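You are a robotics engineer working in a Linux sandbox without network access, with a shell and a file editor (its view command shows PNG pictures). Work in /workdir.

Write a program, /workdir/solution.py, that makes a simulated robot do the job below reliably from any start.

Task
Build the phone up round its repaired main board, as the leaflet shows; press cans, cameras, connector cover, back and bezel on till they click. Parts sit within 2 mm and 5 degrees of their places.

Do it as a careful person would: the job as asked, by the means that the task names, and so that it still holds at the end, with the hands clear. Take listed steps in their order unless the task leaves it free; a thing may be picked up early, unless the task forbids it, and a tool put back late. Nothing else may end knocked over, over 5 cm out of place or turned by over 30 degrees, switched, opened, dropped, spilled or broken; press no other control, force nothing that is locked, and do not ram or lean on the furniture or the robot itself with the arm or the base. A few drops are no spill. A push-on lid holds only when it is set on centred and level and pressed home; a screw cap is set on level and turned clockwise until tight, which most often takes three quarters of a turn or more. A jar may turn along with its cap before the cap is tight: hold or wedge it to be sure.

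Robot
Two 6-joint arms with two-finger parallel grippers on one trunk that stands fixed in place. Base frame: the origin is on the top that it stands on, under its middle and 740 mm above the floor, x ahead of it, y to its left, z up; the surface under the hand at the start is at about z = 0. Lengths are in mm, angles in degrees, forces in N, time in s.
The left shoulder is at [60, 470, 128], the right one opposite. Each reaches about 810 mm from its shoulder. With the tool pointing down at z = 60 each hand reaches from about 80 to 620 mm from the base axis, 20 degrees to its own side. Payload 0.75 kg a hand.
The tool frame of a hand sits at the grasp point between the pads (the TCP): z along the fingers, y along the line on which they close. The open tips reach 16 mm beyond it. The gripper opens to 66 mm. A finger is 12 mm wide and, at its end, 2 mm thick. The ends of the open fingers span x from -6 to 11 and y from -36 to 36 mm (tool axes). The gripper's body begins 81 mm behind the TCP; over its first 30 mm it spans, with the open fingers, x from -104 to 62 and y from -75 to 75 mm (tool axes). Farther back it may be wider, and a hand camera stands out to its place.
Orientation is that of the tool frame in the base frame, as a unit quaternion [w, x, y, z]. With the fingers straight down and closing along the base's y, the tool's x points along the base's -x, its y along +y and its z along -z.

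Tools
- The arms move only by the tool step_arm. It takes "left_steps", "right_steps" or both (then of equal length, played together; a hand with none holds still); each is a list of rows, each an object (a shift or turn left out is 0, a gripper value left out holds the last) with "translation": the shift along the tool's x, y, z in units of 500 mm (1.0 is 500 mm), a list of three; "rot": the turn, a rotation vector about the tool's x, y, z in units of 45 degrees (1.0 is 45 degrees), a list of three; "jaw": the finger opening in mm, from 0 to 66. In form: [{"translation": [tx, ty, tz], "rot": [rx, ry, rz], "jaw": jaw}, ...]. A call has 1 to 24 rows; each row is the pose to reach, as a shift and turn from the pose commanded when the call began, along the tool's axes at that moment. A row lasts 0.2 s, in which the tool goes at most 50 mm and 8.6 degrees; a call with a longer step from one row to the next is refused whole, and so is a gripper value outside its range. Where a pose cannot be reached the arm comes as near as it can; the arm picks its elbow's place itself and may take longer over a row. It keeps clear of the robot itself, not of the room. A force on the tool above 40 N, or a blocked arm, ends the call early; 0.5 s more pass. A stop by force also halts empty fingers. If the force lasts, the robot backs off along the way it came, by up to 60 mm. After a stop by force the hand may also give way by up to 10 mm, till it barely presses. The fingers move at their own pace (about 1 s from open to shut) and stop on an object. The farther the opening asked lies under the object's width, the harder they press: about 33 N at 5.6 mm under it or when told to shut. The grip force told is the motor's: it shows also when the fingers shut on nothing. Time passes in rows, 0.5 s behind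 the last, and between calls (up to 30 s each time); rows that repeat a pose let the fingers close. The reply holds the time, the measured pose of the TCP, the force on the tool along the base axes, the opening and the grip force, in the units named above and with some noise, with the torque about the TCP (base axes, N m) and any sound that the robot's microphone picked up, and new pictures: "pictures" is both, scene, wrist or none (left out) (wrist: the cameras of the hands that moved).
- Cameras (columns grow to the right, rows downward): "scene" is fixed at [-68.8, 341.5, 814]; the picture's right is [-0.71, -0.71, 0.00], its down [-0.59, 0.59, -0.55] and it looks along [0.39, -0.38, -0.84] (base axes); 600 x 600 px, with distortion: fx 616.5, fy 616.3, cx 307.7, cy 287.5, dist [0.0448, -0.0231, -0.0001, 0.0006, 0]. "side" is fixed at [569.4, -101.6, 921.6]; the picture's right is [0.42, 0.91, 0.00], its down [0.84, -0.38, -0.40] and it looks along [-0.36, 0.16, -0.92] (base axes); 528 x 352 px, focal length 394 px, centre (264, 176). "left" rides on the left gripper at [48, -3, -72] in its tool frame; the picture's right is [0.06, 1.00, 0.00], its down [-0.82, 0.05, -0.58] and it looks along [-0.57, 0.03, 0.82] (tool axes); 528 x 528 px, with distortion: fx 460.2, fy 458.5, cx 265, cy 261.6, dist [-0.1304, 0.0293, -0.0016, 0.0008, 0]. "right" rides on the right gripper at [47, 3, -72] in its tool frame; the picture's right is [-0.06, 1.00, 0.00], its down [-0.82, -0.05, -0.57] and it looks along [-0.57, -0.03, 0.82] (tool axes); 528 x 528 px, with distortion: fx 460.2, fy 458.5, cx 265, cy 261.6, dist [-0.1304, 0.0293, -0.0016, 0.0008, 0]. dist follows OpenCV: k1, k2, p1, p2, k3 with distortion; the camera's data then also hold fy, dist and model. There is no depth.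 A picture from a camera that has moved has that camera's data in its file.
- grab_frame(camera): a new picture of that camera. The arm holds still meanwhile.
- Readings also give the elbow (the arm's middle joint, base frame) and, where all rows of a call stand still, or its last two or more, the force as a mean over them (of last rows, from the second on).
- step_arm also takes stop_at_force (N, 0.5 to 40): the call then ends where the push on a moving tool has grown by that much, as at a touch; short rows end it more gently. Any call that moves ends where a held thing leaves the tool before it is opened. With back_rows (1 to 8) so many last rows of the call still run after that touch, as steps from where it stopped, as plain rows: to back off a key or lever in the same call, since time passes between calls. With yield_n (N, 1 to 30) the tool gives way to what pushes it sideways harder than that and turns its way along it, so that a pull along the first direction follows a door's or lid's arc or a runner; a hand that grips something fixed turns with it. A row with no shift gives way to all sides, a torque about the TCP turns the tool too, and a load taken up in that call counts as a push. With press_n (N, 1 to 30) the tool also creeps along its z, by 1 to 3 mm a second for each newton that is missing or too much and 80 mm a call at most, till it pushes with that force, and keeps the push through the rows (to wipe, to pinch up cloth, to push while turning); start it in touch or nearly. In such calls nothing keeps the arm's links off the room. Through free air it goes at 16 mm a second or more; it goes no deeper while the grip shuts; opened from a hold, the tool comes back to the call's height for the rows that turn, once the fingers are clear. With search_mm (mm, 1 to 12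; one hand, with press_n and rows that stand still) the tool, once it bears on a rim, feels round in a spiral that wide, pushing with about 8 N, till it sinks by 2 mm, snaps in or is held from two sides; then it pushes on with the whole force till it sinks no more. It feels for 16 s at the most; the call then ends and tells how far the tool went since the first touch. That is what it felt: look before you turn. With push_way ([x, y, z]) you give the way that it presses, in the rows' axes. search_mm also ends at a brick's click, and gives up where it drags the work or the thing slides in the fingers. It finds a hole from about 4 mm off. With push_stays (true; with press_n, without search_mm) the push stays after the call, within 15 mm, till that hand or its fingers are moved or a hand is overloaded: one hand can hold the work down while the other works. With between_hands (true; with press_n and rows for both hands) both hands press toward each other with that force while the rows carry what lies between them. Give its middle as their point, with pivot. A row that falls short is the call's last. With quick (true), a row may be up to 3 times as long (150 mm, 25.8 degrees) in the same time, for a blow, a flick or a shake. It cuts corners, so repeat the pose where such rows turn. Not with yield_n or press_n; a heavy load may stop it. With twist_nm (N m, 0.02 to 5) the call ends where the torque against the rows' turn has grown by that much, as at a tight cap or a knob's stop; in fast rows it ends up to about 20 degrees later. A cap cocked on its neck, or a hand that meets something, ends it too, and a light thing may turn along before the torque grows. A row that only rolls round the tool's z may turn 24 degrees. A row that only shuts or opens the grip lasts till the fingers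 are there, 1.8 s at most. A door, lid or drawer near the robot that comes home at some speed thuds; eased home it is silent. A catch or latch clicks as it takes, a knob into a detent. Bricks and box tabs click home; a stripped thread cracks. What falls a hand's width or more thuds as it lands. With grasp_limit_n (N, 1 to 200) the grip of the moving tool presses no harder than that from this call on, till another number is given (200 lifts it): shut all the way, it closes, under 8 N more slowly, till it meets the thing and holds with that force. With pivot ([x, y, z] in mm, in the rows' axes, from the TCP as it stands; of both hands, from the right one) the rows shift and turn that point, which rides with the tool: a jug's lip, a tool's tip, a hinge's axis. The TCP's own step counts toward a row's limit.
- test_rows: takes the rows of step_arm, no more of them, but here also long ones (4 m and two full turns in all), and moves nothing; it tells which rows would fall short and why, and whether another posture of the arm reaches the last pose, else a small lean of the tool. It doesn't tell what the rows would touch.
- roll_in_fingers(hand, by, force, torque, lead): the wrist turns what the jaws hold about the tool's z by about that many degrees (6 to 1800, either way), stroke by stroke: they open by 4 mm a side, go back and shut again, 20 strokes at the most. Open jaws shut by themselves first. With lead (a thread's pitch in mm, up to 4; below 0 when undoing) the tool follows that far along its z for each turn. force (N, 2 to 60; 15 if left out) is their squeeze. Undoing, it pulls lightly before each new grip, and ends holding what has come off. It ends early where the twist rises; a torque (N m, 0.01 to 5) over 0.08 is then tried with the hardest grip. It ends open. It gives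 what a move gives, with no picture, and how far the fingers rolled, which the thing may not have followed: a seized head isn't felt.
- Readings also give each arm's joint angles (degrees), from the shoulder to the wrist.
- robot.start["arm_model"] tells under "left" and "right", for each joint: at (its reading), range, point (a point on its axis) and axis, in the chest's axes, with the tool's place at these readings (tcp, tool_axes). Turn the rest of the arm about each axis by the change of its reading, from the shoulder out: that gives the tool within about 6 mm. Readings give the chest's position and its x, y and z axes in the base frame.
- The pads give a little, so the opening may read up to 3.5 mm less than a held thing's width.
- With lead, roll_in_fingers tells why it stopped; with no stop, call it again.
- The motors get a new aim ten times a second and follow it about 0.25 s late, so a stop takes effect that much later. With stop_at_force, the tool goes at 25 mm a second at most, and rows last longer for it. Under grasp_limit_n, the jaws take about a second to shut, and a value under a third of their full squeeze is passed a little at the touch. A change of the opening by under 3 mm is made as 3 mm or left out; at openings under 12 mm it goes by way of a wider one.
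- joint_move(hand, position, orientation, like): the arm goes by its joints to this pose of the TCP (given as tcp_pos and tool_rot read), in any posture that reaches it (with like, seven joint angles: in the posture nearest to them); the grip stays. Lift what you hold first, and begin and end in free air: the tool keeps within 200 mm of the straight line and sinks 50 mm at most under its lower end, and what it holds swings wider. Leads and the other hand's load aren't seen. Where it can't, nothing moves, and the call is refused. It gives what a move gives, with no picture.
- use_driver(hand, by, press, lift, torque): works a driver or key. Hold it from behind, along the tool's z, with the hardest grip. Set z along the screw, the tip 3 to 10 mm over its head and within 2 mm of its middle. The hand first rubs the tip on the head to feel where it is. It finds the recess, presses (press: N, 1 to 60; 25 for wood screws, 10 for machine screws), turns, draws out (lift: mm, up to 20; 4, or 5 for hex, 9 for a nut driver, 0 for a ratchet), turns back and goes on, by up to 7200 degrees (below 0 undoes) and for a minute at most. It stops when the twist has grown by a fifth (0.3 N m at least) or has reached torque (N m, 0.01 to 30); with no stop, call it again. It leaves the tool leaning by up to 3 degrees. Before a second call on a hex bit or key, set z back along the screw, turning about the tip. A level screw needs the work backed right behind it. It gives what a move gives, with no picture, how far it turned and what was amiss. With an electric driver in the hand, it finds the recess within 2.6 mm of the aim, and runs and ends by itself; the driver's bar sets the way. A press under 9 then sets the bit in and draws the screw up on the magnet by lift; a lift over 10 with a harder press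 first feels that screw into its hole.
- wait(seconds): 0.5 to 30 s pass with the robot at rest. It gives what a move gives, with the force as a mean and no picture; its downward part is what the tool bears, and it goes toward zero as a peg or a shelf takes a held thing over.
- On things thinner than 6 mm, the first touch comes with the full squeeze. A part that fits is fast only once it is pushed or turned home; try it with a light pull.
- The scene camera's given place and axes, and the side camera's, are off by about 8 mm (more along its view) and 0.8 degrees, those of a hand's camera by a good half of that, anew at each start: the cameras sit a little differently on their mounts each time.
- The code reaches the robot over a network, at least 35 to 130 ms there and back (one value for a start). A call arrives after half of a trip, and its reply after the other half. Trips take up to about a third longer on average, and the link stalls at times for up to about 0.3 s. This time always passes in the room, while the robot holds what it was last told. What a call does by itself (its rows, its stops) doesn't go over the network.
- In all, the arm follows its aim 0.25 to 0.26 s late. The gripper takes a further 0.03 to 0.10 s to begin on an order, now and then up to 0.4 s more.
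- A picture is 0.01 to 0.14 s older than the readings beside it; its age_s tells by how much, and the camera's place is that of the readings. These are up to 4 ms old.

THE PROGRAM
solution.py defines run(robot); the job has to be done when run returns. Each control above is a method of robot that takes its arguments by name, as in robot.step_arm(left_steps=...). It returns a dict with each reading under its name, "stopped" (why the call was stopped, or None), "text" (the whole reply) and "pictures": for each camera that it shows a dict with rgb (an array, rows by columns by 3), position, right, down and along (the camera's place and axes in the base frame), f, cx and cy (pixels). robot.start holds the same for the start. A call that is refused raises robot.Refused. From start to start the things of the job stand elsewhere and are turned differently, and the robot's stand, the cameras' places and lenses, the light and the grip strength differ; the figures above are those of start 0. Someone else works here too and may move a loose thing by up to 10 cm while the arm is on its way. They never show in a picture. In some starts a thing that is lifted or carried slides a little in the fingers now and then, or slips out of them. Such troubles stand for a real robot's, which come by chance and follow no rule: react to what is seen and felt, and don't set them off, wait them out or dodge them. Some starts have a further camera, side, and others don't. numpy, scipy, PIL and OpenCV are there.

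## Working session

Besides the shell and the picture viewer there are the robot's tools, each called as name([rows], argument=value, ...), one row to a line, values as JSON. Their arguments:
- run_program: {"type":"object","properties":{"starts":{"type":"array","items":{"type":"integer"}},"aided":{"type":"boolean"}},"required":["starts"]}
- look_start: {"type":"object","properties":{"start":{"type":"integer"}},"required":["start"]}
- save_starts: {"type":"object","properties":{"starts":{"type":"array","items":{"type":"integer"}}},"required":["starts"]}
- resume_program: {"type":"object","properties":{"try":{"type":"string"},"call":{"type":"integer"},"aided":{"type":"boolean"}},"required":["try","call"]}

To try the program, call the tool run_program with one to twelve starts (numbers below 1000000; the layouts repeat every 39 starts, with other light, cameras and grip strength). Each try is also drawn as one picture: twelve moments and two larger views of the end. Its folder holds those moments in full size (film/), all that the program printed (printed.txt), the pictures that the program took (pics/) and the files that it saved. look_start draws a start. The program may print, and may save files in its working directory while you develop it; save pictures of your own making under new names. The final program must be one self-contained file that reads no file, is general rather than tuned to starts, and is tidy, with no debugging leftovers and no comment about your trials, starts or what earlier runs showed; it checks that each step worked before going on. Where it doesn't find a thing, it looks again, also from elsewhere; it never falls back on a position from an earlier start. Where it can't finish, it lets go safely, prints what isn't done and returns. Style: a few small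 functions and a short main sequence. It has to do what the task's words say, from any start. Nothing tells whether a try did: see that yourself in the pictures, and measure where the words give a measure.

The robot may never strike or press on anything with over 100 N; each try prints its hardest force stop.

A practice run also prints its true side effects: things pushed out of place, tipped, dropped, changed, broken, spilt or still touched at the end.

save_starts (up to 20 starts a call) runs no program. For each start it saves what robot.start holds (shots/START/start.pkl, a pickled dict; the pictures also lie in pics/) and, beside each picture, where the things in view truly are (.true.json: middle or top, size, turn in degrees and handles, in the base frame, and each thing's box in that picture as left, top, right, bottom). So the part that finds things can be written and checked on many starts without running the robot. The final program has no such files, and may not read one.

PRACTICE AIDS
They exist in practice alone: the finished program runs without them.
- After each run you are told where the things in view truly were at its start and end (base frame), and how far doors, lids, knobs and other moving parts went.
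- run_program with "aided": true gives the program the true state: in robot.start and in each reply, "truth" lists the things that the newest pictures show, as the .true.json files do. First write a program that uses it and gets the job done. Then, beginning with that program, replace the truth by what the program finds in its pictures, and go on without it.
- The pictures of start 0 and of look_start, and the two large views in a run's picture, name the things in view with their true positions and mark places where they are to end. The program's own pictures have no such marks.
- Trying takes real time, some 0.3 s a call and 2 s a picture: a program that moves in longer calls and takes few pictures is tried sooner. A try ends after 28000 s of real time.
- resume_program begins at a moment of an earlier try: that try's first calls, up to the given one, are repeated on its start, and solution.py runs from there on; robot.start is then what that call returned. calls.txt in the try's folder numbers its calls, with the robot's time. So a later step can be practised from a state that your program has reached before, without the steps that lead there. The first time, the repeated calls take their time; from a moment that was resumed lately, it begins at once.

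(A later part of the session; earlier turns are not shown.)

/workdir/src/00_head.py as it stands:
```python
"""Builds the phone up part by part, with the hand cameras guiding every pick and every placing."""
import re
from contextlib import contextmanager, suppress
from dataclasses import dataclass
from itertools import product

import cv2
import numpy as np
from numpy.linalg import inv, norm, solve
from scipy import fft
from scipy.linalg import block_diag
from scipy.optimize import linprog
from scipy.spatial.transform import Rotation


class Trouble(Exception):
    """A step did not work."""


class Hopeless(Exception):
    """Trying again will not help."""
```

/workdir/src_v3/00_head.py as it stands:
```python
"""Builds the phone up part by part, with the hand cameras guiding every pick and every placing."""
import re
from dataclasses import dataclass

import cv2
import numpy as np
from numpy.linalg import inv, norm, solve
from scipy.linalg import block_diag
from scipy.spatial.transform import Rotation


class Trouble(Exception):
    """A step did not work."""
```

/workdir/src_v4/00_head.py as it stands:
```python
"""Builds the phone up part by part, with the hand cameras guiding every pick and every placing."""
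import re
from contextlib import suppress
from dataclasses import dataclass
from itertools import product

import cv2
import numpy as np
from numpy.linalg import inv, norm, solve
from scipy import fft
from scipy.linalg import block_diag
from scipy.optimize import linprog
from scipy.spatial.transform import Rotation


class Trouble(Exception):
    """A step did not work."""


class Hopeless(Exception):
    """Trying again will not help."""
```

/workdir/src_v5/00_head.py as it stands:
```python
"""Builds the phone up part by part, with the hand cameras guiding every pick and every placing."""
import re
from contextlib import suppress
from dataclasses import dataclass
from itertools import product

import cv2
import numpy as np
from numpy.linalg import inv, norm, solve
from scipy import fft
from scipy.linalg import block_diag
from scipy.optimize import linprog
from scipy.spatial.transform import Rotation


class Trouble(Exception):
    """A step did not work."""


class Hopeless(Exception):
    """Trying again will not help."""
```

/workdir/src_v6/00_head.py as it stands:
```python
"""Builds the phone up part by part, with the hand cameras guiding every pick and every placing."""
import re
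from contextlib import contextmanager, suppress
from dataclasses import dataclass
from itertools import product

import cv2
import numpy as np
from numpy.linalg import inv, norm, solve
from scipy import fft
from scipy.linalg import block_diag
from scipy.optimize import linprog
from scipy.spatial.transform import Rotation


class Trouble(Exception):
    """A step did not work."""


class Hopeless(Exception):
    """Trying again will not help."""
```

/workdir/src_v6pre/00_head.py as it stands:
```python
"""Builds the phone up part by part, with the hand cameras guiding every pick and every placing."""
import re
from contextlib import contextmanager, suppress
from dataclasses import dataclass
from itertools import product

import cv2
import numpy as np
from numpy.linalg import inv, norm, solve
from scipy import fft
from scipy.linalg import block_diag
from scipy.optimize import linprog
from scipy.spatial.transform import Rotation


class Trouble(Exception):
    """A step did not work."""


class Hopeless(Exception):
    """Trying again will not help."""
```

```bash
cd /workdir && cat dev/log.py
```

```text
import pickle, time, os, copy
np.set_printoptions(precision=2,suppress=True,linewidth=200)
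LOG=[]; SHOTS=[0]
def dump(): pickle.dump(LOG, open('log.pkl','wb')); pickle.dump(LOOKS, open('looks.pkl','wb'))
def _draw(view,edges,fit,tag):
    if not hasattr(view,'canvas'):
        view.canvas=cv2.resize(np.clip(255*(view.rgb.clip(0)/255.)**0.65,0,255).astype(np.uint8),None,fx=2,fy=2,interpolation=cv2.INTER_CUBIC); SHOTS[0]+=1; view.no=SHOTS[0]
    if len(edges.points)>1:
        uv,n,_=edges.project(fit.pose); d,w=edges.offsets(uv,n,2.5)
        for p,dd,ww in zip(uv,d,w):
            q=tuple(np.round((p+.5)*2-.5).astype(int)); col=(0,255,0) if ww>.1 and abs(dd)<.6 else (255,255,0) if ww>.1 and abs(dd)<1.2 else (255,0,0)
            cv2.rectangle(view.canvas,q,(q[0]+1,q[1]+1),col,-1)
    cv2.imwrite('v%03d.jpg'%view.no,view.canvas[::-1,::-1,::-1],[1,88])
_efit=Edges.fit; TAG=['fingers']; LOOKS=[]; PICS=[0]
def _report(f,t):
    _draw(f.edges.view,f.edges,f,TAG[0])
    print('  v%03d %-16s n%4d share %.2f'%(f.edges.view.no,TAG[0],len(f.edges.points),f.share),f.move,'sd',np.sqrt(np.diag(f.doubt))[[0,1,2,5]],'%.1fs'%t,'g%d'%f.k)
KK=[0]
def _fit(self,T,doubt):
    f=_efit(self,T,doubt); f.edges=self; f.doubt=doubt; f.k=KK[0]; KK[0]+=1
    if TAG[0]=='fingers': _report(f,0)
    return f
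Edges.fit=_fit
_bfit=Bench.fit
def _bf(self,name,*a):
    view,arm=self.view,self.arm; TAG[0]=name; KK[0]=0; t=time.process_time(); f=_bfit(self,name,*a); _report(f,time.process_time()-t); TAG[0]='fingers'
    LOOKS.append(dict(no=view.no,pic=view.pic,side=arm.side,name=name,scene={o:self.world.at(o,arm.camera) for o in self.bodies},doubt=f.doubt,pose=f.pose,share=f.share,clear=cv2.imencode('.png',view.clear)[1],camera=self.world.at(arm.camera),tips=self.world.at(arm.tips,arm.camera),opening=arm.opening))
    return f
Bench.fit=_bf
_pic=Arm.picture
def _pc(self):
    v=_pic(self); PICS[0]+=1; v.pic=PICS[0]; return v
Arm.picture=_pc
def snap(b,arm,tag=''):
    v=arm.see(); _draw(v,Edges(v,np.eye(4),np.zeros((0,3)),np.zeros((0,3)),None),None,tag); print('  v%03d snap'%v.no,tag)
    LOOKS.append(dict(no=v.no,pic=v.pic,name=tag,scene={o:b.world.at(o,arm.camera) for o in b.bodies},camera=b.world.at(arm.camera)))
_settle=Arm.settle
def _st(self,goal,*a,**k):
    t=self.reply['clock']; m0=gap(self.world.at(self.tips),goal); r=_settle(self,goal,*a,**k)
    print('  settle','%.0fs'%(self.reply['clock']-t),m0,'->',gap(self.world.at(self.tips),goal)); return r
Arm.settle=_st
_take=Arm.take; CALLS=[0]
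def _tk(self,reply):
    _take(self,reply)
    known=('clock','left','right','chest','stops so far','stopped')
    extra=[l for l in reply.get('text','').split('\n') if not l.startswith(known)]
    if extra or reply.get('stopped'): print('  !! t=%.1f'%reply['clock'],(reply.get('stopped') or '')[:90],extra)
_arr=Arm.arrive
def _ar(self,aim,reply):
    try: _arr(self,aim,reply)
    finally: LOG.append(dict(t=reply['clock'],side=self.side,q=self.q,aim=aim,tips=self.world.at(self.tips),F=reply[self.side+'_force'],M=reply[self.side+'_moment'],o=self.opening,gf=reply[self.side+'_gripper_force']))
Arm.arrive=_ar
Arm.take=_tk
def keep(b,tag):
    r=b.robot; b.robot=None
    for a in b.arms.values(): a.robot=None
    pickle.dump((b.world.__dict__,{s:{k:v for k,v in a.__dict__.items() if k!='world'} for s,a in b.arms.items()}),open(f'state_{tag}.pkl','wb'))
    b.robot=r
    for a in b.arms.values(): a.robot=r
    print('== kept',tag,'at t=',max(a.reply['clock'] for a in b.arms.values()))
def quiet(run):
    import io,contextlib,traceback
    def go(robot):
        buf=open('full.txt','w')
        with contextlib.redirect_stdout(buf):
            try: run(robot)
            except Exception: traceback.print_exc(file=buf)
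        buf.close(); dump()
        print(''.join(l for l in open('full.txt') if not l.startswith(('  v','  settle','==','  ok','  !!'))))
    return go

def now(b): return max(a.reply['clock'] for a in b.arms.values())
def _wrap(fn,after):
    f=globals()[fn]
    def g(b,*a,**k):
        print('== %s t=%.0f'%(fn,now(b)),getattr(a[0],'name',a[0]),b.arm.side)
        r=f(b,*a,**k); after(b,r,*a); return r
    globals()[fn]=g
def _a_pick(b,r,part,grip): print('  ok held',part.name,b.arm.opening,untwist(b.world.at(b.arm.tips,part.name))[:3],'tilt %.0f'%(180-tilt_of(b.world.at(b.arm.tips))))
def _a_pinch(b,r,part,grip):
    if not r: print('regrip',part.name,b.arm.opening,gap(grip,b.world.at(b.arm.tips,part.name))[:3])
def _a_place(b,r,part,host,seat): print('  ok' if seated(b.world,part) else 'BAD','placed',part.name,'on',host,untwist(inv(seat)@b.world.at(part.name,host)))
def _a_press(b,r,part): print('  ok' if part.name in b.fast else 'BAD','pressed',part.name,b.arm.side,PUSH,offset(b.world,part))
def _a_push(b,r,part): print('  ok' if part.name in b.fast else 'BAD','pushed',offset(b.world,part))
def _a_choose(b,r,part):
    if abs(r[1][2,3]+5*-abs(r[1][2,0])-part.body.tops[1]+part.depth)>.3 or r[0].side!=part.side: print('grip',part.name,r[0].side,r[1][:3,3],'yaw %.0f lean %.0f'%(yaw_of(r[1]),180-tilt_of(r[1])),r[2][0])
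def _a_square(b,r,part): print('  ok' if seated(b.world,part) else 'BAD','squared',part.name,b.arm.side,offset(b.world,part))
def _a_drag(b,r,part): print('  ok' if seated(b.world,part) else 'BAD','dragged',part.name,b.arm.side,offset(b.world,part))
def _a_confirm(b,r,part,T): name=part.name; print('confirm',name,r,T[:3,3].round(),'->',b.world.at(name)[:3,3].round(1),'tilt %.0f t=%.0f'%(tilt_of(b.world.at(name)),now(b)))
for _n,_f in dict(pick=_a_pick,pinch=_a_pinch,place=_a_place,press=_a_press,push_in=_a_push,choose_grip=_a_choose,confirm=_a_confirm,drag=_a_drag,square=_a_square,slide_in=lambda *a:0,recover=lambda *a:0).items(): _wrap(_n,_f)
_push=Arm.push; PUSH=[0,0,0]
def _ps(self,q,force):
    at=self.reached(q); _push(self,q,force); print('  v push',force,gap(at,self.world.at(self.tips))[:3],self.reply[self.side+'_force'])
    if norm(force): PUSH[:]=int(norm(force)),int(q[2]),int(round(180-tilt_of(at)))
Arm.push=_ps
_fs=Bench.follow_slide
def _fs2(self,name,fit):
    r=_fs(self,name,fit)
    if r is not fit: print('  ok slid',name,r.move)
    return r
Bench.follow_slide=_fs2
```

```bash
cd /workdir && python3 - <<'E'
import re,glob
for f in sorted(glob.glob('src/*.py')):
    s=open(f).read()
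    s=s.strip('\n')+'\n'
    if not f.endswith('00_head.py'): s='\n\n'+s
    s=re.sub(r'\n{4,}','\n\n\n',s)
    open(f,'w').write(s)
E
cat src/[0-8]*.py > /tmp/final.py; awk 'length>120{print FILENAME":"FNR": "length}' src/*.py; python3 -m pyflakes /tmp/final.py 2>&1 | head; ./mk.sh e26
```

```text
src/30_vision.py:73: 121
src/50_arm.py:146: 124
src/60_bench.py:114: 121
src/70_parts.py:104: 121
src/70_parts.py:128: 122
python3.13: No module named pyflakes
built
```

run_program(starts=[59,60,62,63,64,65,66,67,68,69,71,72])

```text
start 59: the program ran to its end; ended at 1359 s after 892 calls; force stops 0; side effects: none; picture: runs/048_start59/film.png
truly, at the start (base frame, mm): repaired main board middle [200.0, 190.0, 16.0], turned -75.0 degrees; phone earpiece middle [337.0, 140.0, 15.0], turned -75.0 degrees; coin motor middle [221.0, 113.0, 15.0], turned -75.0 degrees; loudspeaker box middle [368.0, 239.0, 16.0], turned -75.0 degrees; small charging board middle [386.0, 172.0, 15.0], turned -75.0 degrees; flat phone battery middle [235.0, -222.0, 15.0], turned -57.0 degrees; charging coil plate middle [302.0, -178.0, 13.0], turned -57.0 degrees; sim card carrier middle [367.0, -122.0, 15.0], turned -57.0 degrees; large shield can middle [261.0, 216.0, 14.0], turned -75.0 degrees; small shield can middle [272.0, 173.0, 14.0], turned -75.0 degrees; connector cover middle [284.0, 126.0, 14.0], turned -75.0 degrees; large camera middle [314.0, 230.0, 15.0], turned -75.0 degrees; small camera middle [325.0, 187.0, 15.0], turned -75.0 degrees; teal phone back middle [328.0, -274.0, 14.0], turned -57.0 degrees; camera bezel middle [410.0, -180.0, 14.0], turned -57.0 degrees; open phone frame middle [358.0, 0.0, 27.0], turned -90.0 degrees
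truly, at the end (base frame, mm): repaired main board middle [400.0, 0.0, 28.0], turned -90.0 degrees; loudspeaker box middle [296.0, 18.0, 28.0], turned -90.0 degrees; small charging board middle [297.0, -12.0, 27.0], turned -90.0 degrees; flat phone battery middle [352.0, 0.0, 27.0], turned -90.0 degrees; charging coil plate middle [352.0, 0.0, 30.0], turned -90.0 degrees; large shield can middle [405.0, -1.0, 27.0], turned -90.0 degrees; large camera middle [409.0, 19.0, 28.0], turned -90.0 degrees; teal phone back middle [358.0, 0.0, 32.0], turned -90.0 degrees; camera bezel middle [399.0, 19.0, 34.0], turned -90.0 degrees; small heat pad middle [275.0, -503.0, 10.0], turned -90.0 degrees; black spacer middle [343.0, -477.0, 10.0], turned -90.0 degrees; thumb nut middle [391.0, -477.0, 12.0], turned -90.0 degrees; black spacer middle [343.0, -522.0, 10.0], turned -90.0 degrees; wide parts board middle [329.0, -220.0, 7.0], turned -57.0 degrees; thumb nut middle [391.0, -522.0, 12.0], turned -90.0 degrees; small parts board middle [291.0, 178.0, 7.0], turned -75.0 degrees
back: stopped in row 9 (right hand): the held thing left the tool
confirm back True [ 333. -229.   14.] -> [ 333.  -229.    13.5] tilt 9 t=1149
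grip back right [ 0.    0.   -3.08] yaw -90 lean 4 frame
The phone is built up.

start 60: the program ran to its end; ended at 1364 s after 899 calls; force stops 0; side effects: none; picture: runs/048_start60/film.png
truly, at the start (base frame, mm): repaired main board middle [165.0, 200.0, 16.0], turned -70.0 degrees; phone earpiece middle [307.0, 164.0, 15.0], turned -70.0 degrees; coin motor middle [193.0, 125.0, 15.0], turned -70.0 degrees; loudspeaker box middle [328.0, 265.0, 16.0], turned -70.0 degrees; small charging board middle [352.0, 200.0, 15.0], turned -70.0 degrees; flat phone battery middle [182.0, -208.0, 15.0], turned -57.0 degrees; charging coil plate middle [249.0, -165.0, 13.0], turned -57.0 degrees; sim card carrier middle [314.0, -109.0, 15.0], turned -57.0 degrees; large shield can middle [223.0, 232.0, 14.0], turned -70.0 degrees; small shield can middle [238.0, 190.0, 14.0], turned -70.0 degrees; connector cover middle [255.0, 145.0, 14.0], turned -70.0 degrees; large camera middle [274.0, 251.0, 15.0], turned -70.0 degrees; small camera middle [290.0, 209.0, 15.0], turned -70.0 degrees; teal phone back middle [275.0, -261.0, 14.0], turned -57.0 degrees; camera bezel middle [357.0, -167.0, 14.0], turned -57.0 degrees; open phone frame middle [358.0, 0.0, 27.0], turned -90.0 degrees
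truly, at the end (base frame, mm): repaired main board middle [399.0, 0.0, 28.0], turned -90.0 degrees; loudspeaker box middle [297.0, 18.0, 28.0], turned -91.0 degrees; small charging board middle [296.0, -12.0, 27.0], turned -89.0 degrees; flat phone battery middle [351.0, 0.0, 27.0], turned -90.0 degrees; charging coil plate middle [351.0, 0.0, 30.0], turned -90.0 degrees; sim card carrier middle [315.0, -19.0, 27.0], turned -91.0 degrees; large shield can middle [404.0, -1.0, 27.0], turned -90.0 degrees; teal phone back middle [358.0, 0.0, 32.0], turned -90.0 degrees; camera bezel middle [400.0, 19.0, 34.0], turned -90.0 degrees; small heat pad middle [275.0, -503.0, 10.0], turned -90.0 degrees; black spacer middle [343.0, -477.0, 10.0], turned -90.0 degrees; thumb nut middle [391.0, -477.0, 12.0], turned -90.0 degrees; black spacer middle [343.0, -522.0, 10.0], turned -90.0 degrees; wide parts board middle [276.0, -207.0, 7.0], turned -57.0 degrees; small parts board middle [257.0, 197.0, 7.0], turned -70.0 degrees; thumb nut middle [391.0, -522.0, 12.0], turned -90.0 degrees
The phone is built up.

start 62: the program ran to its end; ended at 1422 s after 964 calls; force stops 0; side effects: none; picture: runs/048_start62/film.png
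truly, at the start (base frame, mm): repaired main board middle [169.0, 203.0, 16.0], turned -108.0 degrees; phone earpiece middle [258.0, 88.0, 15.0], turned -108.0 degrees; coin motor middle [145.0, 127.0, 15.0], turned -108.0 degrees; loudspeaker box middle [338.0, 155.0, 16.0], turned -108.0 degrees; small charging board middle [316.0, 88.0, 15.0], turned -108.0 degrees; flat phone battery middle [259.0, -178.0, 15.0], turned -93.0 degrees; charging coil plate middle [339.0, -182.0, 13.0], turned -93.0 degrees; sim card carrier middle [424.0, -174.0, 15.0], turned -93.0 degrees; large shield can middle [234.0, 193.0, 14.0], turned -108.0 degrees; small shield can middle [221.0, 150.0, 14.0], turned -108.0 degrees; connector cover middle [206.0, 105.0, 14.0], turned -108.0 degrees; large camera middle [287.0, 176.0, 15.0], turned -108.0 degrees; small camera middle [273.0, 133.0, 15.0], turned -108.0 degrees; teal phone back middle [304.0, -275.0, 14.0], turned -93.0 degrees; camera bezel middle [426.0, -246.0, 14.0], turned -93.0 degrees; open phone frame middle [358.0, -50.0, 27.0], turned -90.0 degrees
truly, at the end (base frame, mm): repaired main board middle [398.0, -51.0, 28.0], turned -90.0 degrees; coin motor middle [316.0, -33.0, 27.0], turned -90.0 degrees; loudspeaker box middle [297.0, -33.0, 28.0], turned -90.0 degrees; small charging board middle [296.0, -62.0, 27.0], turned -91.0 degrees; flat phone battery middle [351.0, -50.0, 27.0], turned -90.0 degrees; charging coil plate middle [351.0, -50.0, 30.0], turned -89.0 degrees; sim card carrier middle [315.0, -69.0, 27.0], turned -90.0 degrees; large shield can middle [403.0, -52.0, 27.0], turned -89.0 degrees; connector cover middle [385.0, -52.0, 27.0], turned -90.0 degrees; small camera middle [390.0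, -32.0, 28.0], turned -90.0 degrees; teal phone back middle [358.0, -50.0, 32.0], turned -90.0 degrees; camera bezel middle [400.0, -31.0, 34.0], turned -91.0 degrees; wide parts board middle [337.0, -232.0, 7.0], turned -93.0 degrees; black spacer middle [343.0, -527.0, 10.0], turned -90.0 degrees; small heat pad middle [275.0, -553.0, 10.0], turned -90.0 degrees; thumb nut middle [391.0, -527.0, 12.0], turned -90.0 degrees
The phone is built up.

start 63: the program ran to its end; ended at 1381 s after 930 calls; force stops 0; side effects: none; picture: runs/048_start63/film.png
truly, at the start (base frame, mm): repaired main board middle [184.0, 196.0, 16.0], turned -106.0 degrees; phone earpiece middle [277.0, 84.0, 15.0], turned -106.0 degrees; coin motor middle [162.0, 119.0, 15.0], turned -106.0 degrees; loudspeaker box middle [354.0, 154.0, 16.0], turned -106.0 degrees; small charging board middle [335.0, 87.0, 15.0], turned -106.0 degrees; flat phone battery middle [188.0, -193.0, 15.0], turned -98.0 degrees; charging coil plate middle [267.0, -205.0, 13.0], turned -98.0 degrees; sim card carrier middle [353.0, -206.0, 15.0], turned -98.0 degrees; large shield can middle [249.0, 188.0, 14.0], turned -106.0 degrees; small shield can middle [237.0, 145.0, 14.0], turned -106.0 degrees; connector cover middle [224.0, 99.0, 14.0], turned -106.0 degrees; large camera middle [302.0, 174.0, 15.0], turned -106.0 degrees; small camera middle [290.0, 130.0, 15.0], turned -106.0 degrees; teal phone back middle [224.0, -295.0, 14.0], turned -98.0 degrees; camera bezel middle [347.0, -278.0, 14.0], turned -98.0 degrees; open phone frame middle [308.0, -50.0, 27.0], turned -90.0 degrees
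truly, at the end (base frame, mm): repaired main board middle [348.0, -51.0, 28.0], turned -90.0 degrees; coin motor middle [265.0, -33.0, 27.0], turned -90.0 degrees; loudspeaker box middle [247.0, -32.0, 28.0], turned -90.0 degrees; small charging board middle [247.0, -62.0, 27.0], turned -90.0 degrees; flat phone battery middle [301.0, -50.0, 27.0], turned -90.0 degrees; charging coil plate middle [301.0, -51.0, 30.0], turned -90.0 degrees; sim card carrier middle [265.0, -70.0, 27.0], turned -90.0 degrees; large shield can middle [353.0, -52.0, 27.0], turned -90.0 degrees; small shield can middle [344.0, -71.0, 27.0], turned -90.0 degrees; connector cover middle [335.0, -52.0, 27.0], turned -89.0 degrees; large camera middle [357.0, -32.0, 28.0], turned -90.0 degrees; teal phone back middle [308.0, -50.0, 32.0], turned -90.0 degrees; camera bezel middle [350.0, -32.0, 34.0], turned -90.0 degrees; wide parts board middle [260.0, -255.0, 7.0], turned -98.0 degrees; black spacer middle [293.0, -527.0, 10.0], turned -90.0 degrees; thumb nut middle [341.0, -527.0, 12.0], turned -90.0 degrees
The phone is built up.

start 64: the program ran to its end; ended at 1471 s after 976 calls; force stops 1, the hardest at 40 N; side effects: none; picture: runs/048_start64/film.png
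truly, at the start (base frame, mm): repaired main board middle [255.0, 249.0, 16.0], turned -110.0 degrees; phone earpiece middle [340.0, 130.0, 15.0], turned -110.0 degrees; coin motor middle [228.0, 173.0, 15.0], turned -110.0 degrees; loudspeaker box middle [422.0, 195.0, 16.0], turned -110.0 degrees; small charging board middle [398.0, 129.0, 15.0], turned -110.0 degrees; flat phone battery middle [260.0, -222.0, 15.0], turned -69.0 degrees; charging coil plate middle [334.0, -193.0, 13.0], turned -69.0 degrees; sim card carrier middle [409.0, -151.0, 15.0], turned -69.0 degrees; large shield can middle [320.0, 236.0, 14.0], turned -110.0 degrees; small shield can middle [305.0, 194.0, 14.0], turned -110.0 degrees; connector cover middle [289.0, 149.0, 14.0], turned -110.0 degrees; large camera middle [372.0, 218.0, 15.0], turned -110.0 degrees; small camera middle [357.0, 175.0, 15.0], turned -110.0 degrees; teal phone back middle [341.0, -293.0, 14.0], turned -69.0 degrees; camera bezel middle [440.0, -216.0, 14.0], turned -69.0 degrees; open phone frame middle [358.0, 0.0, 27.0], turned -90.0 degrees
truly, at the end (base frame, mm): repaired main board middle [399.0, 0.0, 28.0], turned -90.0 degrees; loudspeaker box middle [297.0, 18.0, 28.0], turned -90.0 degrees; small charging board middle [297.0, -12.0, 27.0], turned -91.0 degrees; flat phone battery middle [351.0, 0.0, 27.0], turned -90.0 degrees; charging coil plate middle [352.0, 0.0, 30.0], turned -90.0 degrees; sim card carrier middle [316.0, -19.0, 27.0], turned -90.0 degrees; large shield can middle [404.0, -1.0, 27.0], turned -90.0 degrees; teal phone back middle [358.0, 0.0, 32.0], turned -90.0 degrees; camera bezel middle [400.0, 19.0, 34.0], turned -90.0 degrees; small heat pad middle [275.0, -503.0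, 10.0], turned -90.0 degrees; black spacer middle [343.0, -477.0, 10.0], turned -90.0 degrees; thumb nut middle [391.0, -477.0, 12.0], turned -90.0 degrees; wide parts board middle [353.0, -240.0, 7.0], turned -69.0 degrees; black spacer middle [343.0, -522.0, 10.0], turned -90.0 degrees; thumb nut middle [391.0, -522.0, 12.0], turned -90.0 degrees; small parts board middle [324.0, 187.0, 7.0], turned -110.0 degrees
connector cover: stopped in row 4 (left hand): the force on the tool passed its limit at 40 N (the readings are from after the stop)
confirm connector cover True [390.   5.  27.] -> [390.6   5.   27.6] tilt 0 t=700
The phone is built up.

start 65: the program ran to its end; ended at 1483 s after 959 calls; force stops 0; side effects: none; picture: runs/048_start65/film.png
truly, at the start (base frame, mm): repaired main board middle [210.0, 206.0, 16.0], turned -108.0 degrees; phone earpiece middle [299.0, 90.0, 15.0], turned -108.0 degrees; coin motor middle [185.0, 129.0, 15.0], turned -108.0 degrees; loudspeaker box middle [378.0, 157.0, 16.0], turned -108.0 degrees; small charging board middle [356.0, 90.0, 15.0], turned -108.0 degrees; flat phone battery middle [119.0, -212.0, 15.0], turned -86.0 degrees; charging coil plate middle [199.0, -207.0, 13.0], turned -86.0 degrees; sim card carrier middle [283.0, -190.0, 15.0], turned -86.0 degrees; large shield can middle [275.0, 195.0, 14.0], turned -108.0 degrees; small shield can middle [261.0, 152.0, 14.0], turned -108.0 degrees; connector cover middle [246.0, 107.0, 14.0], turned -108.0 degrees; large camera middle [327.0, 178.0, 15.0], turned -108.0 degrees; small camera middle [313.0, 135.0, 15.0], turned -108.0 degrees; teal phone back middle [175.0, -304.0, 14.0], turned -86.0 degrees; camera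 bezel middle [292.0, -261.0, 14.0], turned -86.0 degrees; open phone frame middle [308.0, -50.0, 27.0], turned -90.0 degrees
truly, at the end (base frame, mm): repaired main board middle [349.0, -51.0, 28.0], turned -90.0 degrees; coin motor middle [266.0, -33.0, 27.0], turned -90.0 degrees; loudspeaker box middle [247.0, -33.0, 28.0], turned -90.0 degrees; small charging board middle [247.0, -62.0, 27.0], turned -90.0 degrees; flat phone battery middle [301.0, -50.0, 27.0], turned -90.0 degrees; charging coil plate middle [301.0, -51.0, 30.0], turned -90.0 degrees; sim card carrier middle [265.0, -70.0, 27.0], turned -90.0 degrees; large shield can middle [354.0, -52.0, 27.0], turned -91.0 degrees; connector cover middle [335.0, -52.0, 27.0], turned -90.0 degrees; teal phone back middle [308.0, -50.0, 32.0], turned -90.0 degrees; camera bezel middle [350.0, -31.0, 34.0], turned -90.0 degrees; wide parts board middle [202.0, -257.0, 7.0], turned -86.0 degrees; black spacer middle [293.0, -527.0, 10.0], turned -90.0 degrees; thumb nut middle [341.0, -527.0, 12.0], turned -90.0 degrees; small heat pad middle [225.0, -553.0, 10.0], turned -90.0 degrees; black spacer middle [293.0, -572.0, 10.0], turned -90.0 degrees
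regrip large can 21.6 [ 0.98 -0.05  0.26]
SIM carrier: it does not go into its slot
BAD placed SIM carrier on right mat [-0.02 -0.04 -0.28  0.02 -0.37 -0.01]
confirm SIM carrier True [ 280. -188.   12.] -> [ 280.8 -188.1   12.8] tilt 0 t=1153
The phone is built up.

start 66: the program ran to its end; ended at 1337 s after 904 calls; force stops 0; side effects: none; picture: runs/048_start66/film.png
truly, at the start (base frame, mm): repaired main board middle [147.0, 187.0, 16.0], turned -90.0 degrees; phone earpiece middle [268.0, 105.0, 15.0], turned -90.0 degrees; coin motor middle [148.0, 107.0, 15.0], turned -90.0 degrees; loudspeaker box middle [322.0, 194.0, 16.0], turned -90.0 degrees; small charging board middle [323.0, 124.0, 15.0], turned -90.0 degrees; flat phone battery middle [238.0, -161.0, 15.0], turned -101.0 degrees; charging coil plate middle [316.0, -176.0, 13.0], turned -101.0 degrees; sim card carrier middle [402.0, -181.0, 15.0], turned -101.0 degrees; large shield can middle [212.0, 198.0, 14.0], turned -90.0 degrees; small shield can middle [213.0, 153.0, 14.0], turned -90.0 degrees; connector cover middle [213.0, 105.0, 14.0], turned -90.0 degrees; large camera middle [267.0, 198.0, 15.0], turned -90.0 degrees; small camera middle [268.0, 153.0, 15.0], turned -90.0 degrees; teal phone back middle [269.0, -264.0, 14.0], turned -101.0 degrees; camera bezel middle [393.0, -252.0, 14.0], turned -101.0 degrees; open phone frame middle [308.0, -50.0, 27.0], turned -90.0 degrees
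truly, at the end (base frame, mm): repaired main board middle [348.0, -51.0, 28.0], turned -90.0 degrees; coin motor middle [265.0, -34.0, 27.0], turned -90.0 degrees; loudspeaker box middle [247.0, -33.0, 28.0], turned -90.0 degrees; small charging board middle [246.0, -62.0, 27.0], turned -90.0 degrees; flat phone battery middle [302.0, -50.0, 27.0], turned -90.0 degrees; charging coil plate middle [302.0, -50.0, 30.0], turned -90.0 degrees; sim card carrier middle [266.0, -70.0, 27.0], turned -90.0 degrees; large shield can middle [353.0, -52.0, 27.0], turned -90.0 degrees; connector cover middle [335.0, -52.0, 27.0], turned -90.0 degrees; teal phone back middle [308.0, -50.0, 32.0], turned -90.0 degrees; camera bezel middle [350.0, -31.0, 34.0], turned -90.0 degrees; wide parts board middle [307.0, -225.0, 7.0], turned -101.0 degrees; black spacer middle [293.0, -527.0, 10.0], turned -90.0 degrees; thumb nut middle [341.0, -527.0, 12.0], turned -90.0 degrees; small heat pad middle [225.0, -553.0, 10.0], turned -90.0 degrees; black spacer middle [293.0, -572.0, 10.0], turned -90.0 degrees
The phone is built up.

start 67: the program ran to its end; ended at 1450 s after 976 calls; force stops 0; side effects: none; picture: runs/048_start67/film.png
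truly, at the start (base frame, mm): repaired main board middle [217.0, 177.0, 16.0], turned -87.0 degrees; phone earpiece middle [341.0, 100.0, 15.0], turned -87.0 degrees; coin motor middle [221.0, 97.0, 15.0], turned -87.0 degrees; loudspeaker box middle [391.0, 191.0, 16.0], turned -87.0 degrees; small charging board middle [395.0, 121.0, 15.0], turned -87.0 degrees; flat phone battery middle [206.0, -230.0, 15.0], turned -78.0 degrees; charging coil plate middle [284.0, -214.0, 13.0], turned -78.0 degrees; sim card carrier middle [365.0, -184.0, 15.0], turned -78.0 degrees; large shield can middle [281.0, 190.0, 14.0], turned -87.0 degrees; small shield can middle [283.0, 145.0, 14.0], turned -87.0 degrees; connector cover middle [286.0, 97.0, 14.0], turned -87.0 degrees; large camera middle [336.0, 193.0, 15.0], turned -87.0 degrees; small camera middle [338.0, 148.0, 15.0], turned -87.0 degrees; teal phone back middle [275.0, -313.0, 14.0], turned -78.0 degrees; camera bezel middle [385.0, -253.0, 14.0], turned -78.0 degrees; open phone frame middle [308.0, -50.0, 27.0], turned -90.0 degrees
truly, at the end (base frame, mm): repaired main board middle [349.0, -51.0, 28.0], turned -90.0 degrees; phone earpiece middle [375.0, -50.0, 27.0], turned -90.0 degrees; coin motor middle [265.0, -34.0, 27.0], turned -90.0 degrees; loudspeaker box middle [247.0, -33.0, 28.0], turned -90.0 degrees; small charging board middle [246.0, -62.0, 27.0], turned -90.0 degrees; flat phone battery middle [301.0, -51.0, 27.0], turned -90.0 degrees; charging coil plate middle [302.0, -51.0, 30.0], turned -90.0 degrees; sim card carrier middle [265.0, -70.0, 27.0], turned -90.0 degrees; large shield can middle [353.0, -52.0, 27.0], turned -90.0 degrees; small shield can middle [344.0, -71.0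, 27.0], turned -89.0 degrees; connector cover middle [335.0, -52.0, 27.0], turned -88.0 degrees; large camera middle [358.0, -32.0, 28.0], turned -90.0 degrees; small camera middle [341.0, -32.0, 28.0], turned -90.0 degrees; teal phone back middle [308.0, -50.0, 32.0], turned -90.0 degrees; camera bezel middle [349.0, -31.0, 34.0], turned -90.0 degrees; wide parts board middle [295.0, -262.0, 7.0], turned -78.0 degrees
The phone is built up.

start 68: the program ran to its end; ended at 1370 s after 920 calls; force stops 0; side effects: none; picture: runs/048_start68/film.png
truly, at the start (base frame, mm): repaired main board middle [224.0, 171.0, 16.0], turned -64.0 degrees; phone earpiece middle [368.0, 150.0, 15.0], turned -64.0 degrees; coin motor middle [259.0, 99.0, 15.0], turned -64.0 degrees; loudspeaker box middle [379.0, 253.0, 16.0], turned -64.0 degrees; small charging board middle [410.0, 190.0, 15.0], turned -64.0 degrees; flat phone battery middle [151.0, -149.0, 15.0], turned -93.0 degrees; charging coil plate middle [231.0, -152.0, 13.0], turned -93.0 degrees; sim card carrier middle [316.0, -144.0, 15.0], turned -93.0 degrees; large shield can middle [278.0, 209.0, 14.0], turned -64.0 degrees; small shield can middle [298.0, 168.0, 14.0], turned -64.0 degrees; connector cover middle [319.0, 125.0, 14.0], turned -64.0 degrees; large camera middle [327.0, 233.0, 15.0], turned -64.0 degrees; small camera middle [347.0, 193.0, 15.0], turned -64.0 degrees; teal phone back middle [196.0, -246.0, 14.0], turned -93.0 degrees; camera bezel middle [318.0, -216.0, 14.0], turned -93.0 degrees; open phone frame middle [308.0, -50.0, 27.0], turned -90.0 degrees
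truly, at the end (base frame, mm): repaired main board middle [348.0, -51.0, 28.0], turned -90.0 degrees; coin motor middle [265.0, -34.0, 27.0], turned -90.0 degrees; loudspeaker box middle [247.0, -33.0, 28.0], turned -90.0 degrees; small charging board middle [246.0, -62.0, 27.0], turned -89.0 degrees; flat phone battery middle [301.0, -51.0, 27.0], turned -90.0 degrees; charging coil plate middle [301.0, -51.0, 30.0], turned -90.0 degrees; sim card carrier middle [266.0, -70.0, 27.0], turned -90.0 degrees; large shield can middle [353.0, -52.0, 27.0], turned -90.0 degrees; teal phone back middle [308.0, -50.0, 32.0], turned -90.0 degrees; camera bezel middle [349.0, -32.0, 34.0], turned -91.0 degrees; black spacer middle [293.0, -527.0, 10.0], turned -90.0 degrees; thumb nut middle [341.0, -527.0, 12.0], turned -90.0 degrees; small heat pad middle [225.0, -553.0, 10.0], turned -90.0 degrees; wide parts board middle [228.0, -202.0, 7.0], turned -93.0 degrees; black spacer middle [293.0, -572.0, 10.0], turned -90.0 degrees; thumb nut middle [341.0, -572.0, 12.0], turned -90.0 degrees
The phone is built up.

start 69: the program ran to its end; ended at 1078 s after 759 calls; force stops 0; side effects: none; picture: runs/048_start69/film.png
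truly, at the start (base frame, mm): repaired main board middle [180.0, 172.0, 16.0], turned -90.0 degrees; phone earpiece middle [299.0, 88.0, 15.0], turned -90.0 degrees; coin motor middle [179.0, 92.0, 15.0], turned -90.0 degrees; loudspeaker box middle [355.0, 176.0, 16.0], turned -90.0 degrees; small charging board middle [354.0, 106.0, 15.0], turned -90.0 degrees; flat phone battery middle [126.0, -196.0, 15.0], turned -86.0 degrees; charging coil plate middle [206.0, -190.0, 13.0], turned -86.0 degrees; sim card carrier middle [290.0, -172.0, 15.0], turned -86.0 degrees; large shield can middle [245.0, 182.0, 14.0], turned -90.0 degrees; small shield can middle [245.0, 137.0, 14.0], turned -90.0 degrees; connector cover middle [244.0, 89.0, 14.0], turned -90.0 degrees; large camera middle [300.0, 181.0, 15.0], turned -90.0 degrees; small camera middle [300.0, 136.0, 15.0], turned -90.0 degrees; teal phone back middle [183.0, -287.0, 14.0], turned -86.0 degrees; camera bezel middle [300.0, -243.0, 14.0], turned -86.0 degrees; open phone frame middle [308.0, -50.0, 27.0], turned -90.0 degrees
truly, at the end (base frame, mm): repaired main board middle [349.0, -49.0, 28.0], turned -90.0 degrees; phone earpiece middle [299.0, 88.0, 15.0], turned -90.0 degrees; coin motor middle [179.0, 92.0, 15.0], turned -90.0 degrees; loudspeaker box middle [355.0, 176.0, 16.0], turned -90.0 degrees; small charging board middle [354.0, 106.0, 15.0], turned -90.0 degrees; flat phone battery middle [126.0, -196.0, 15.0], turned -86.0 degrees; charging coil plate middle [206.0, -190.0, 13.0], turned -86.0 degrees; sim card carrier middle [290.0, -172.0, 15.0], turned -86.0 degrees; large shield can middle [354.0, -51.0, 27.0], turned -90.0 degrees; small shield can middle [345.0, -69.0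, 27.0], turned -89.0 degrees; connector cover middle [336.0, -50.0, 29.0], turned -75.0 degrees; large camera middle [358.0, -31.0, 28.0], turned -91.0 degrees; small camera middle [341.0, -30.0, 28.0], turned -91.0 degrees; teal phone back middle [183.0, -287.0, 14.0], turned -86.0 degrees; camera bezel middle [300.0, -243.0, 14.0], turned -86.0 degrees; wide parts board middle [210.0, -240.0, 7.0], turned -86.0 degrees
connector cover: the connector cover is not where it should be
confirm connector cover True [337. -50.  27.] -> [337.2 -49.9  27.2] tilt 0 t=645
connector cover: the connector cover cannot be gripped where it lies
confirm connector cover True [337. -50.  27.] -> [336.9 -50.1  27.2] tilt 0 t=675
connector cover: the connector cover cannot be gripped where it lies
confirm connector cover True [337. -50.  27.] -> [336.9 -50.   27.2] tilt 0 t=706
connector cover: the connector cover cannot be gripped where it lies
confirm connector cover True [337. -50.  27.] -> [336.8 -49.9  27.2] tilt 0 t=735
connector cover: the connector cover cannot be gripped where it lies
confirm connector cover True [337. -50.  27.] -> [336.8 -49.8  27.2] tilt 0 t=765
connector cover: the connector cover cannot be gripped where it lies
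confirm connector cover True [337. -50.  27.] -> [337.1 -49.8  27.2] tilt 0 t=795
connector cover: the connector cover cannot be gripped where it lies
confirm connector cover True [337. -50.  27.] -> [337.1 -49.9  27.2] tilt 0 t=825
connector cover: the connector cover cannot be gripped where it lies
confirm connector cover True [337. -50.  27.] -> [337.1 -49.7  27.2] tilt 0 t=856
connector cover: the connector cover cannot be gripped where it lies
confirm connector cover True [337. -50.  27.] -> [337.1 -49.7  27.2] tilt 0 t=886
connector cover: the connector cover cannot be gripped where it lies
confirm connector cover True [337. -50.  27.] -> [337.1 -49.7  27.2] tilt 0 t=916
connector cover: the connector cover cannot be gripped where it lies
confirm connector cover True [337. -50.  27.] -> [337.1 -49.7  27.2] tilt 0 t=947
connector cover: the connector cover cannot be gripped where it lies
confirm connector cover True [337. -50.  27.] -> [337.1 -49.6  27.1] tilt 0 t=977
connector cover: the connector cover cannot be gripped where it lies
confirm connector cover True [337. -50.  27.] -> [337.1 -49.7  27.2] tilt 0 t=1008
connector cover: the connector cover cannot be gripped where it lies
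confirm connector cover True [337. -50.  27.] -> [337.2 -49.6  27.1] tilt 0 t=1038
connector cover: the connector cover cannot be gripped where it lies
confirm connector cover True [337. -50.  27.] -> [337.2 -49.5  27.1] tilt 0 t=1068
connector cover: the connector cover cannot be gripped where it lies
Not done, as the connector cover would not go in: connector cover, coin motor, earpiece, charging board, loudspeaker, battery, coil plate, SIM carrier, back, bezel

start 71: the program ran to its end; ended at 23 s after 15 calls; force stops 0; side effects: none; picture: runs/048_start71/film.png
truly, at the start (base frame, mm): repaired main board middle [152.0, 257.0, 16.0], turned -116.0 degrees; phone earpiece middle [223.0, 130.0, 15.0], turned -116.0 degrees; coin motor middle [117.0, 185.0, 15.0], turned -116.0 degrees; loudspeaker box middle [311.0, 185.0, 16.0], turned -116.0 degrees; small charging board middle [280.0, 122.0, 15.0], turned -116.0 degrees; flat phone battery middle [144.0, -135.0, 15.0], turned -82.0 degrees; charging coil plate middle [223.0, -124.0, 13.0], turned -82.0 degrees; sim card carrier middle [306.0, -100.0, 15.0], turned -82.0 degrees; large shield can middle [214.0, 237.0, 14.0], turned -116.0 degrees; small shield can middle [195.0, 197.0, 14.0], turned -116.0 degrees; connector cover middle [174.0, 154.0, 14.0], turned -116.0 degrees; large camera middle [264.0, 213.0, 15.0], turned -116.0 degrees; small camera middle [244.0, 173.0, 15.0], turned -116.0 degrees; teal phone back middle [206.0, -222.0, 14.0], turned -82.0 degrees; camera bezel middle [320.0, -171.0, 14.0], turned -82.0 degrees; thumb nut middle [341.0, -477.0, 12.0], turned -90.0 degrees
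truly, at the end (base frame, mm): repaired main board middle [152.0, 257.0, 16.0], turned -116.0 degrees; phone earpiece middle [223.0, 130.0, 15.0], turned -116.0 degrees; coin motor middle [117.0, 185.0, 15.0], turned -116.0 degrees; loudspeaker box middle [311.0, 185.0, 16.0], turned -116.0 degrees; small charging board middle [280.0, 122.0, 15.0], turned -116.0 degrees; flat phone battery middle [144.0, -135.0, 15.0], turned -82.0 degrees; charging coil plate middle [223.0, -124.0, 13.0], turned -82.0 degrees; sim card carrier middle [306.0, -100.0, 15.0], turned -82.0 degrees; large shield can middle [214.0, 237.0, 14.0], turned -116.0 degrees; small shield can middle [195.0, 197.0, 14.0], turned -116.0 degrees; connector cover middle [174.0, 154.0, 14.0], turned -116.0 degrees; large camera middle [264.0, 213.0, 15.0], turned -116.0 degrees; small camera middle [244.0, 173.0, 15.0], turned -116.0 degrees; teal phone back middle [206.0, -222.0, 14.0], turned -82.0 degrees; camera bezel middle [320.0, -171.0, 14.0], turned -82.0 degrees; black spacer middle [293.0, -477.0, 10.0], turned -90.0 degrees
Not done, as the fingers were not made out: main board, large can, small can, large camera, small camera, connector cover, coin motor, earpiece, charging board, loudspeaker, battery, coil plate, SIM carrier, back, bezel

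start 72: the program ran to its end; ended at 1332 s after 874 calls; force stops 0; side effects: none; picture: runs/048_start72/film.png
truly, at the start (base frame, mm): repaired main board middle [238.0, 225.0, 16.0], turned -91.0 degrees; phone earpiece middle [356.0, 139.0, 15.0], turned -91.0 degrees; coin motor middle [236.0, 145.0, 15.0], turned -91.0 degrees; loudspeaker box middle [413.0, 226.0, 16.0], turned -91.0 degrees; small charging board middle [412.0, 156.0, 15.0], turned -91.0 degrees; flat phone battery middle [230.0, -108.0, 15.0], turned -115.0 degrees; charging coil plate middle [302.0, -142.0, 13.0], turned -115.0 degrees; sim card carrier middle [384.0, -168.0, 15.0], turned -115.0 degrees; large shield can middle [304.0, 233.0, 14.0], turned -91.0 degrees; small shield can middle [303.0, 188.0, 14.0], turned -91.0 degrees; connector cover middle [301.0, 140.0, 14.0], turned -91.0 degrees; large camera middle [359.0, 232.0, 15.0], turned -91.0 degrees; small camera middle [358.0, 187.0, 15.0], turned -91.0 degrees; teal phone back middle [234.0, -215.0, 14.0], turned -115.0 degrees; camera bezel middle [358.0, -235.0, 14.0], turned -115.0 degrees; open phone frame middle [358.0, 0.0, 27.0], turned -90.0 degrees
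truly, at the end (base frame, mm): repaired main board middle [398.0, 0.0, 28.0], turned -90.0 degrees; loudspeaker box middle [296.0, 18.0, 28.0], turned -90.0 degrees; small charging board middle [297.0, -12.0, 27.0], turned -91.0 degrees; flat phone battery middle [351.0, 0.0, 27.0], turned -90.0 degrees; charging coil plate middle [351.0, 0.0, 30.0], turned -90.0 degrees; sim card carrier middle [315.0, -19.0, 27.0], turned -90.0 degrees; large shield can middle [403.0, -1.0, 27.0], turned -90.0 degrees; small shield can middle [394.0, -20.0, 27.0], turned -86.0 degrees; teal phone back middle [358.0, 0.0, 32.0], turned -90.0 degrees; camera bezel middle [399.0, 19.0, 34.0], turned -90.0 degrees; small heat pad middle [275.0, -503.0, 10.0], turned -90.0 degrees; black spacer middle [343.0, -477.0, 10.0], turned -90.0 degrees; thumb nut middle [391.0, -477.0, 12.0], turned -90.0 degrees; black spacer middle [343.0, -522.0, 10.0], turned -90.0 degrees; thumb nut middle [391.0, -522.0, 12.0], turned -90.0 degrees; wide parts board middle [281.0, -187.0, 7.0], turned -115.0 degrees
The phone is built up.
```

```bash
cd /workdir && cat runs/048_start71/full.txt; ls runs/048_start71 runs/048_start71/pics; cat dev/show.py
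```

```text
  v001 fingers          n  84 share 0.97 [-3.59 -0.05  4.52  0.4  -0.17 -0.34] sd [4.53 3.39 5.48 0.41] 0.0s g0
  v002 fingers          n  84 share 0.83 [-0.43 -2.57 -4.3  -0.01 -0.04 -0.27] sd [4.53 3.39 5.48 0.41] 0.0s g1
  v003 right mat        n 269 share 0.89 [ 1.34  0.43  0.42 -2.43  2.92  0.99] sd [ 5.  5. 10.  3.] 0.6s g0
  v003 right mat        n 284 share 0.92 [ 0.01  0.01 -0.01 -0.01  0.03  0.01] sd [1.25 1.25 2.5  0.75] 0.2s g0
  v003 right mat        n 135 share 0.26 [12.12 -2.03 20.03 -1.23 -2.41  0.99] sd [ 5.  5. 10.  3.] 0.5s g0
  v003 right mat        n 134 share 0.25 [ 0.11  0.04  0.08  0.03 -0.01 -0.05] sd [1.25 1.25 2.5  0.75] 0.1s g0
  v003 right mat        n 108 share 0.22 [-0.37 -4.34  5.05  0.36 -0.76 -0.56] sd [ 5.  5. 10.  3.] 0.4s g1
  v003 right mat        n 110 share 0.21 [-0.02 -0.27  0.24  0.   -0.04 -0.05] sd [1.25 1.25 2.5  0.75] 0.1s g1
  v004 fingers          n  84 share 0.63 [-0.01 -0.    0.03 -0.05 -0.08 -0.04] sd [0.13 0.07 0.14 0.22] 0.0s g3
  v005 fingers          n  84 share 0.69 [-0.03 -0.01  0.02 -0.05 -0.11 -0.04] sd [0.13 0.07 0.14 0.22] 0.0s g4
  v006 fingers          n  84 share 0.65 [-0.01 -0.    0.03 -0.03 -0.08 -0.03] sd [0.13 0.07 0.14 0.22] 0.0s g5
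Not done, as the fingers were not made out: main board, large can, small can, large camera, small camera, connector cover, coin motor, earpiece, charging board, loudspeaker, battery, coil plate, SIM carrier, back, bezel
runs/048_start71:
calls.txt
film
film.png
full.txt
log.pkl
looks.pkl
pics
printed.txt
solution.py
v001.jpg
v002.jpg
v003.jpg
v004.jpg
v005.jpg
v006.jpg

runs/048_start71/pics:
000_left.json
000_left.png
000_right.json
000_right.png
000_scene.json
000_scene.png
000_side.json
000_side.png
003_scene.json
003_scene.png
006_right.json
006_right.png
010_right.json
010_right.png
012_right.json
012_right.png
014_right.json
014_right.png
#!/usr/bin/env python3
# usage: show.py dir cols x0 y0 x1 y1 scale n n n ...   (crop in 528-px rotated coords)
import sys,cv2,numpy as np,glob
d=sys.argv[1]; 
if not d.startswith('/'): d=sorted(glob.glob(f'/workdir/runs/*{d}'))[-1]
cols=int(sys.argv[2]); x0,y0,x1,y1=[int(x)*2 for x in sys.argv[3:7]]; sc=float(sys.argv[7]); ims=[]
for n in sys.argv[8:]:
    f=glob.glob(f'{d}/**/v{int(n):03d}.jpg',recursive=True)[0]
    im=cv2.resize(cv2.imread(f)[y0:y1,x0:x1],None,fx=sc/2,fy=sc/2,interpolation=cv2.INTER_AREA if sc<2 else cv2.INTER_CUBIC); cv2.putText(im,n,(3,16),0,.55,(0,0,255),2); ims.append(im)
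while len(ims)%cols: ims.append(ims[0]*0)
cv2.imwrite('/workdir/dev/m.png',np.vstack([np.hstack(ims[k:k+cols]) for k in range(0,len(ims),cols)]))
```

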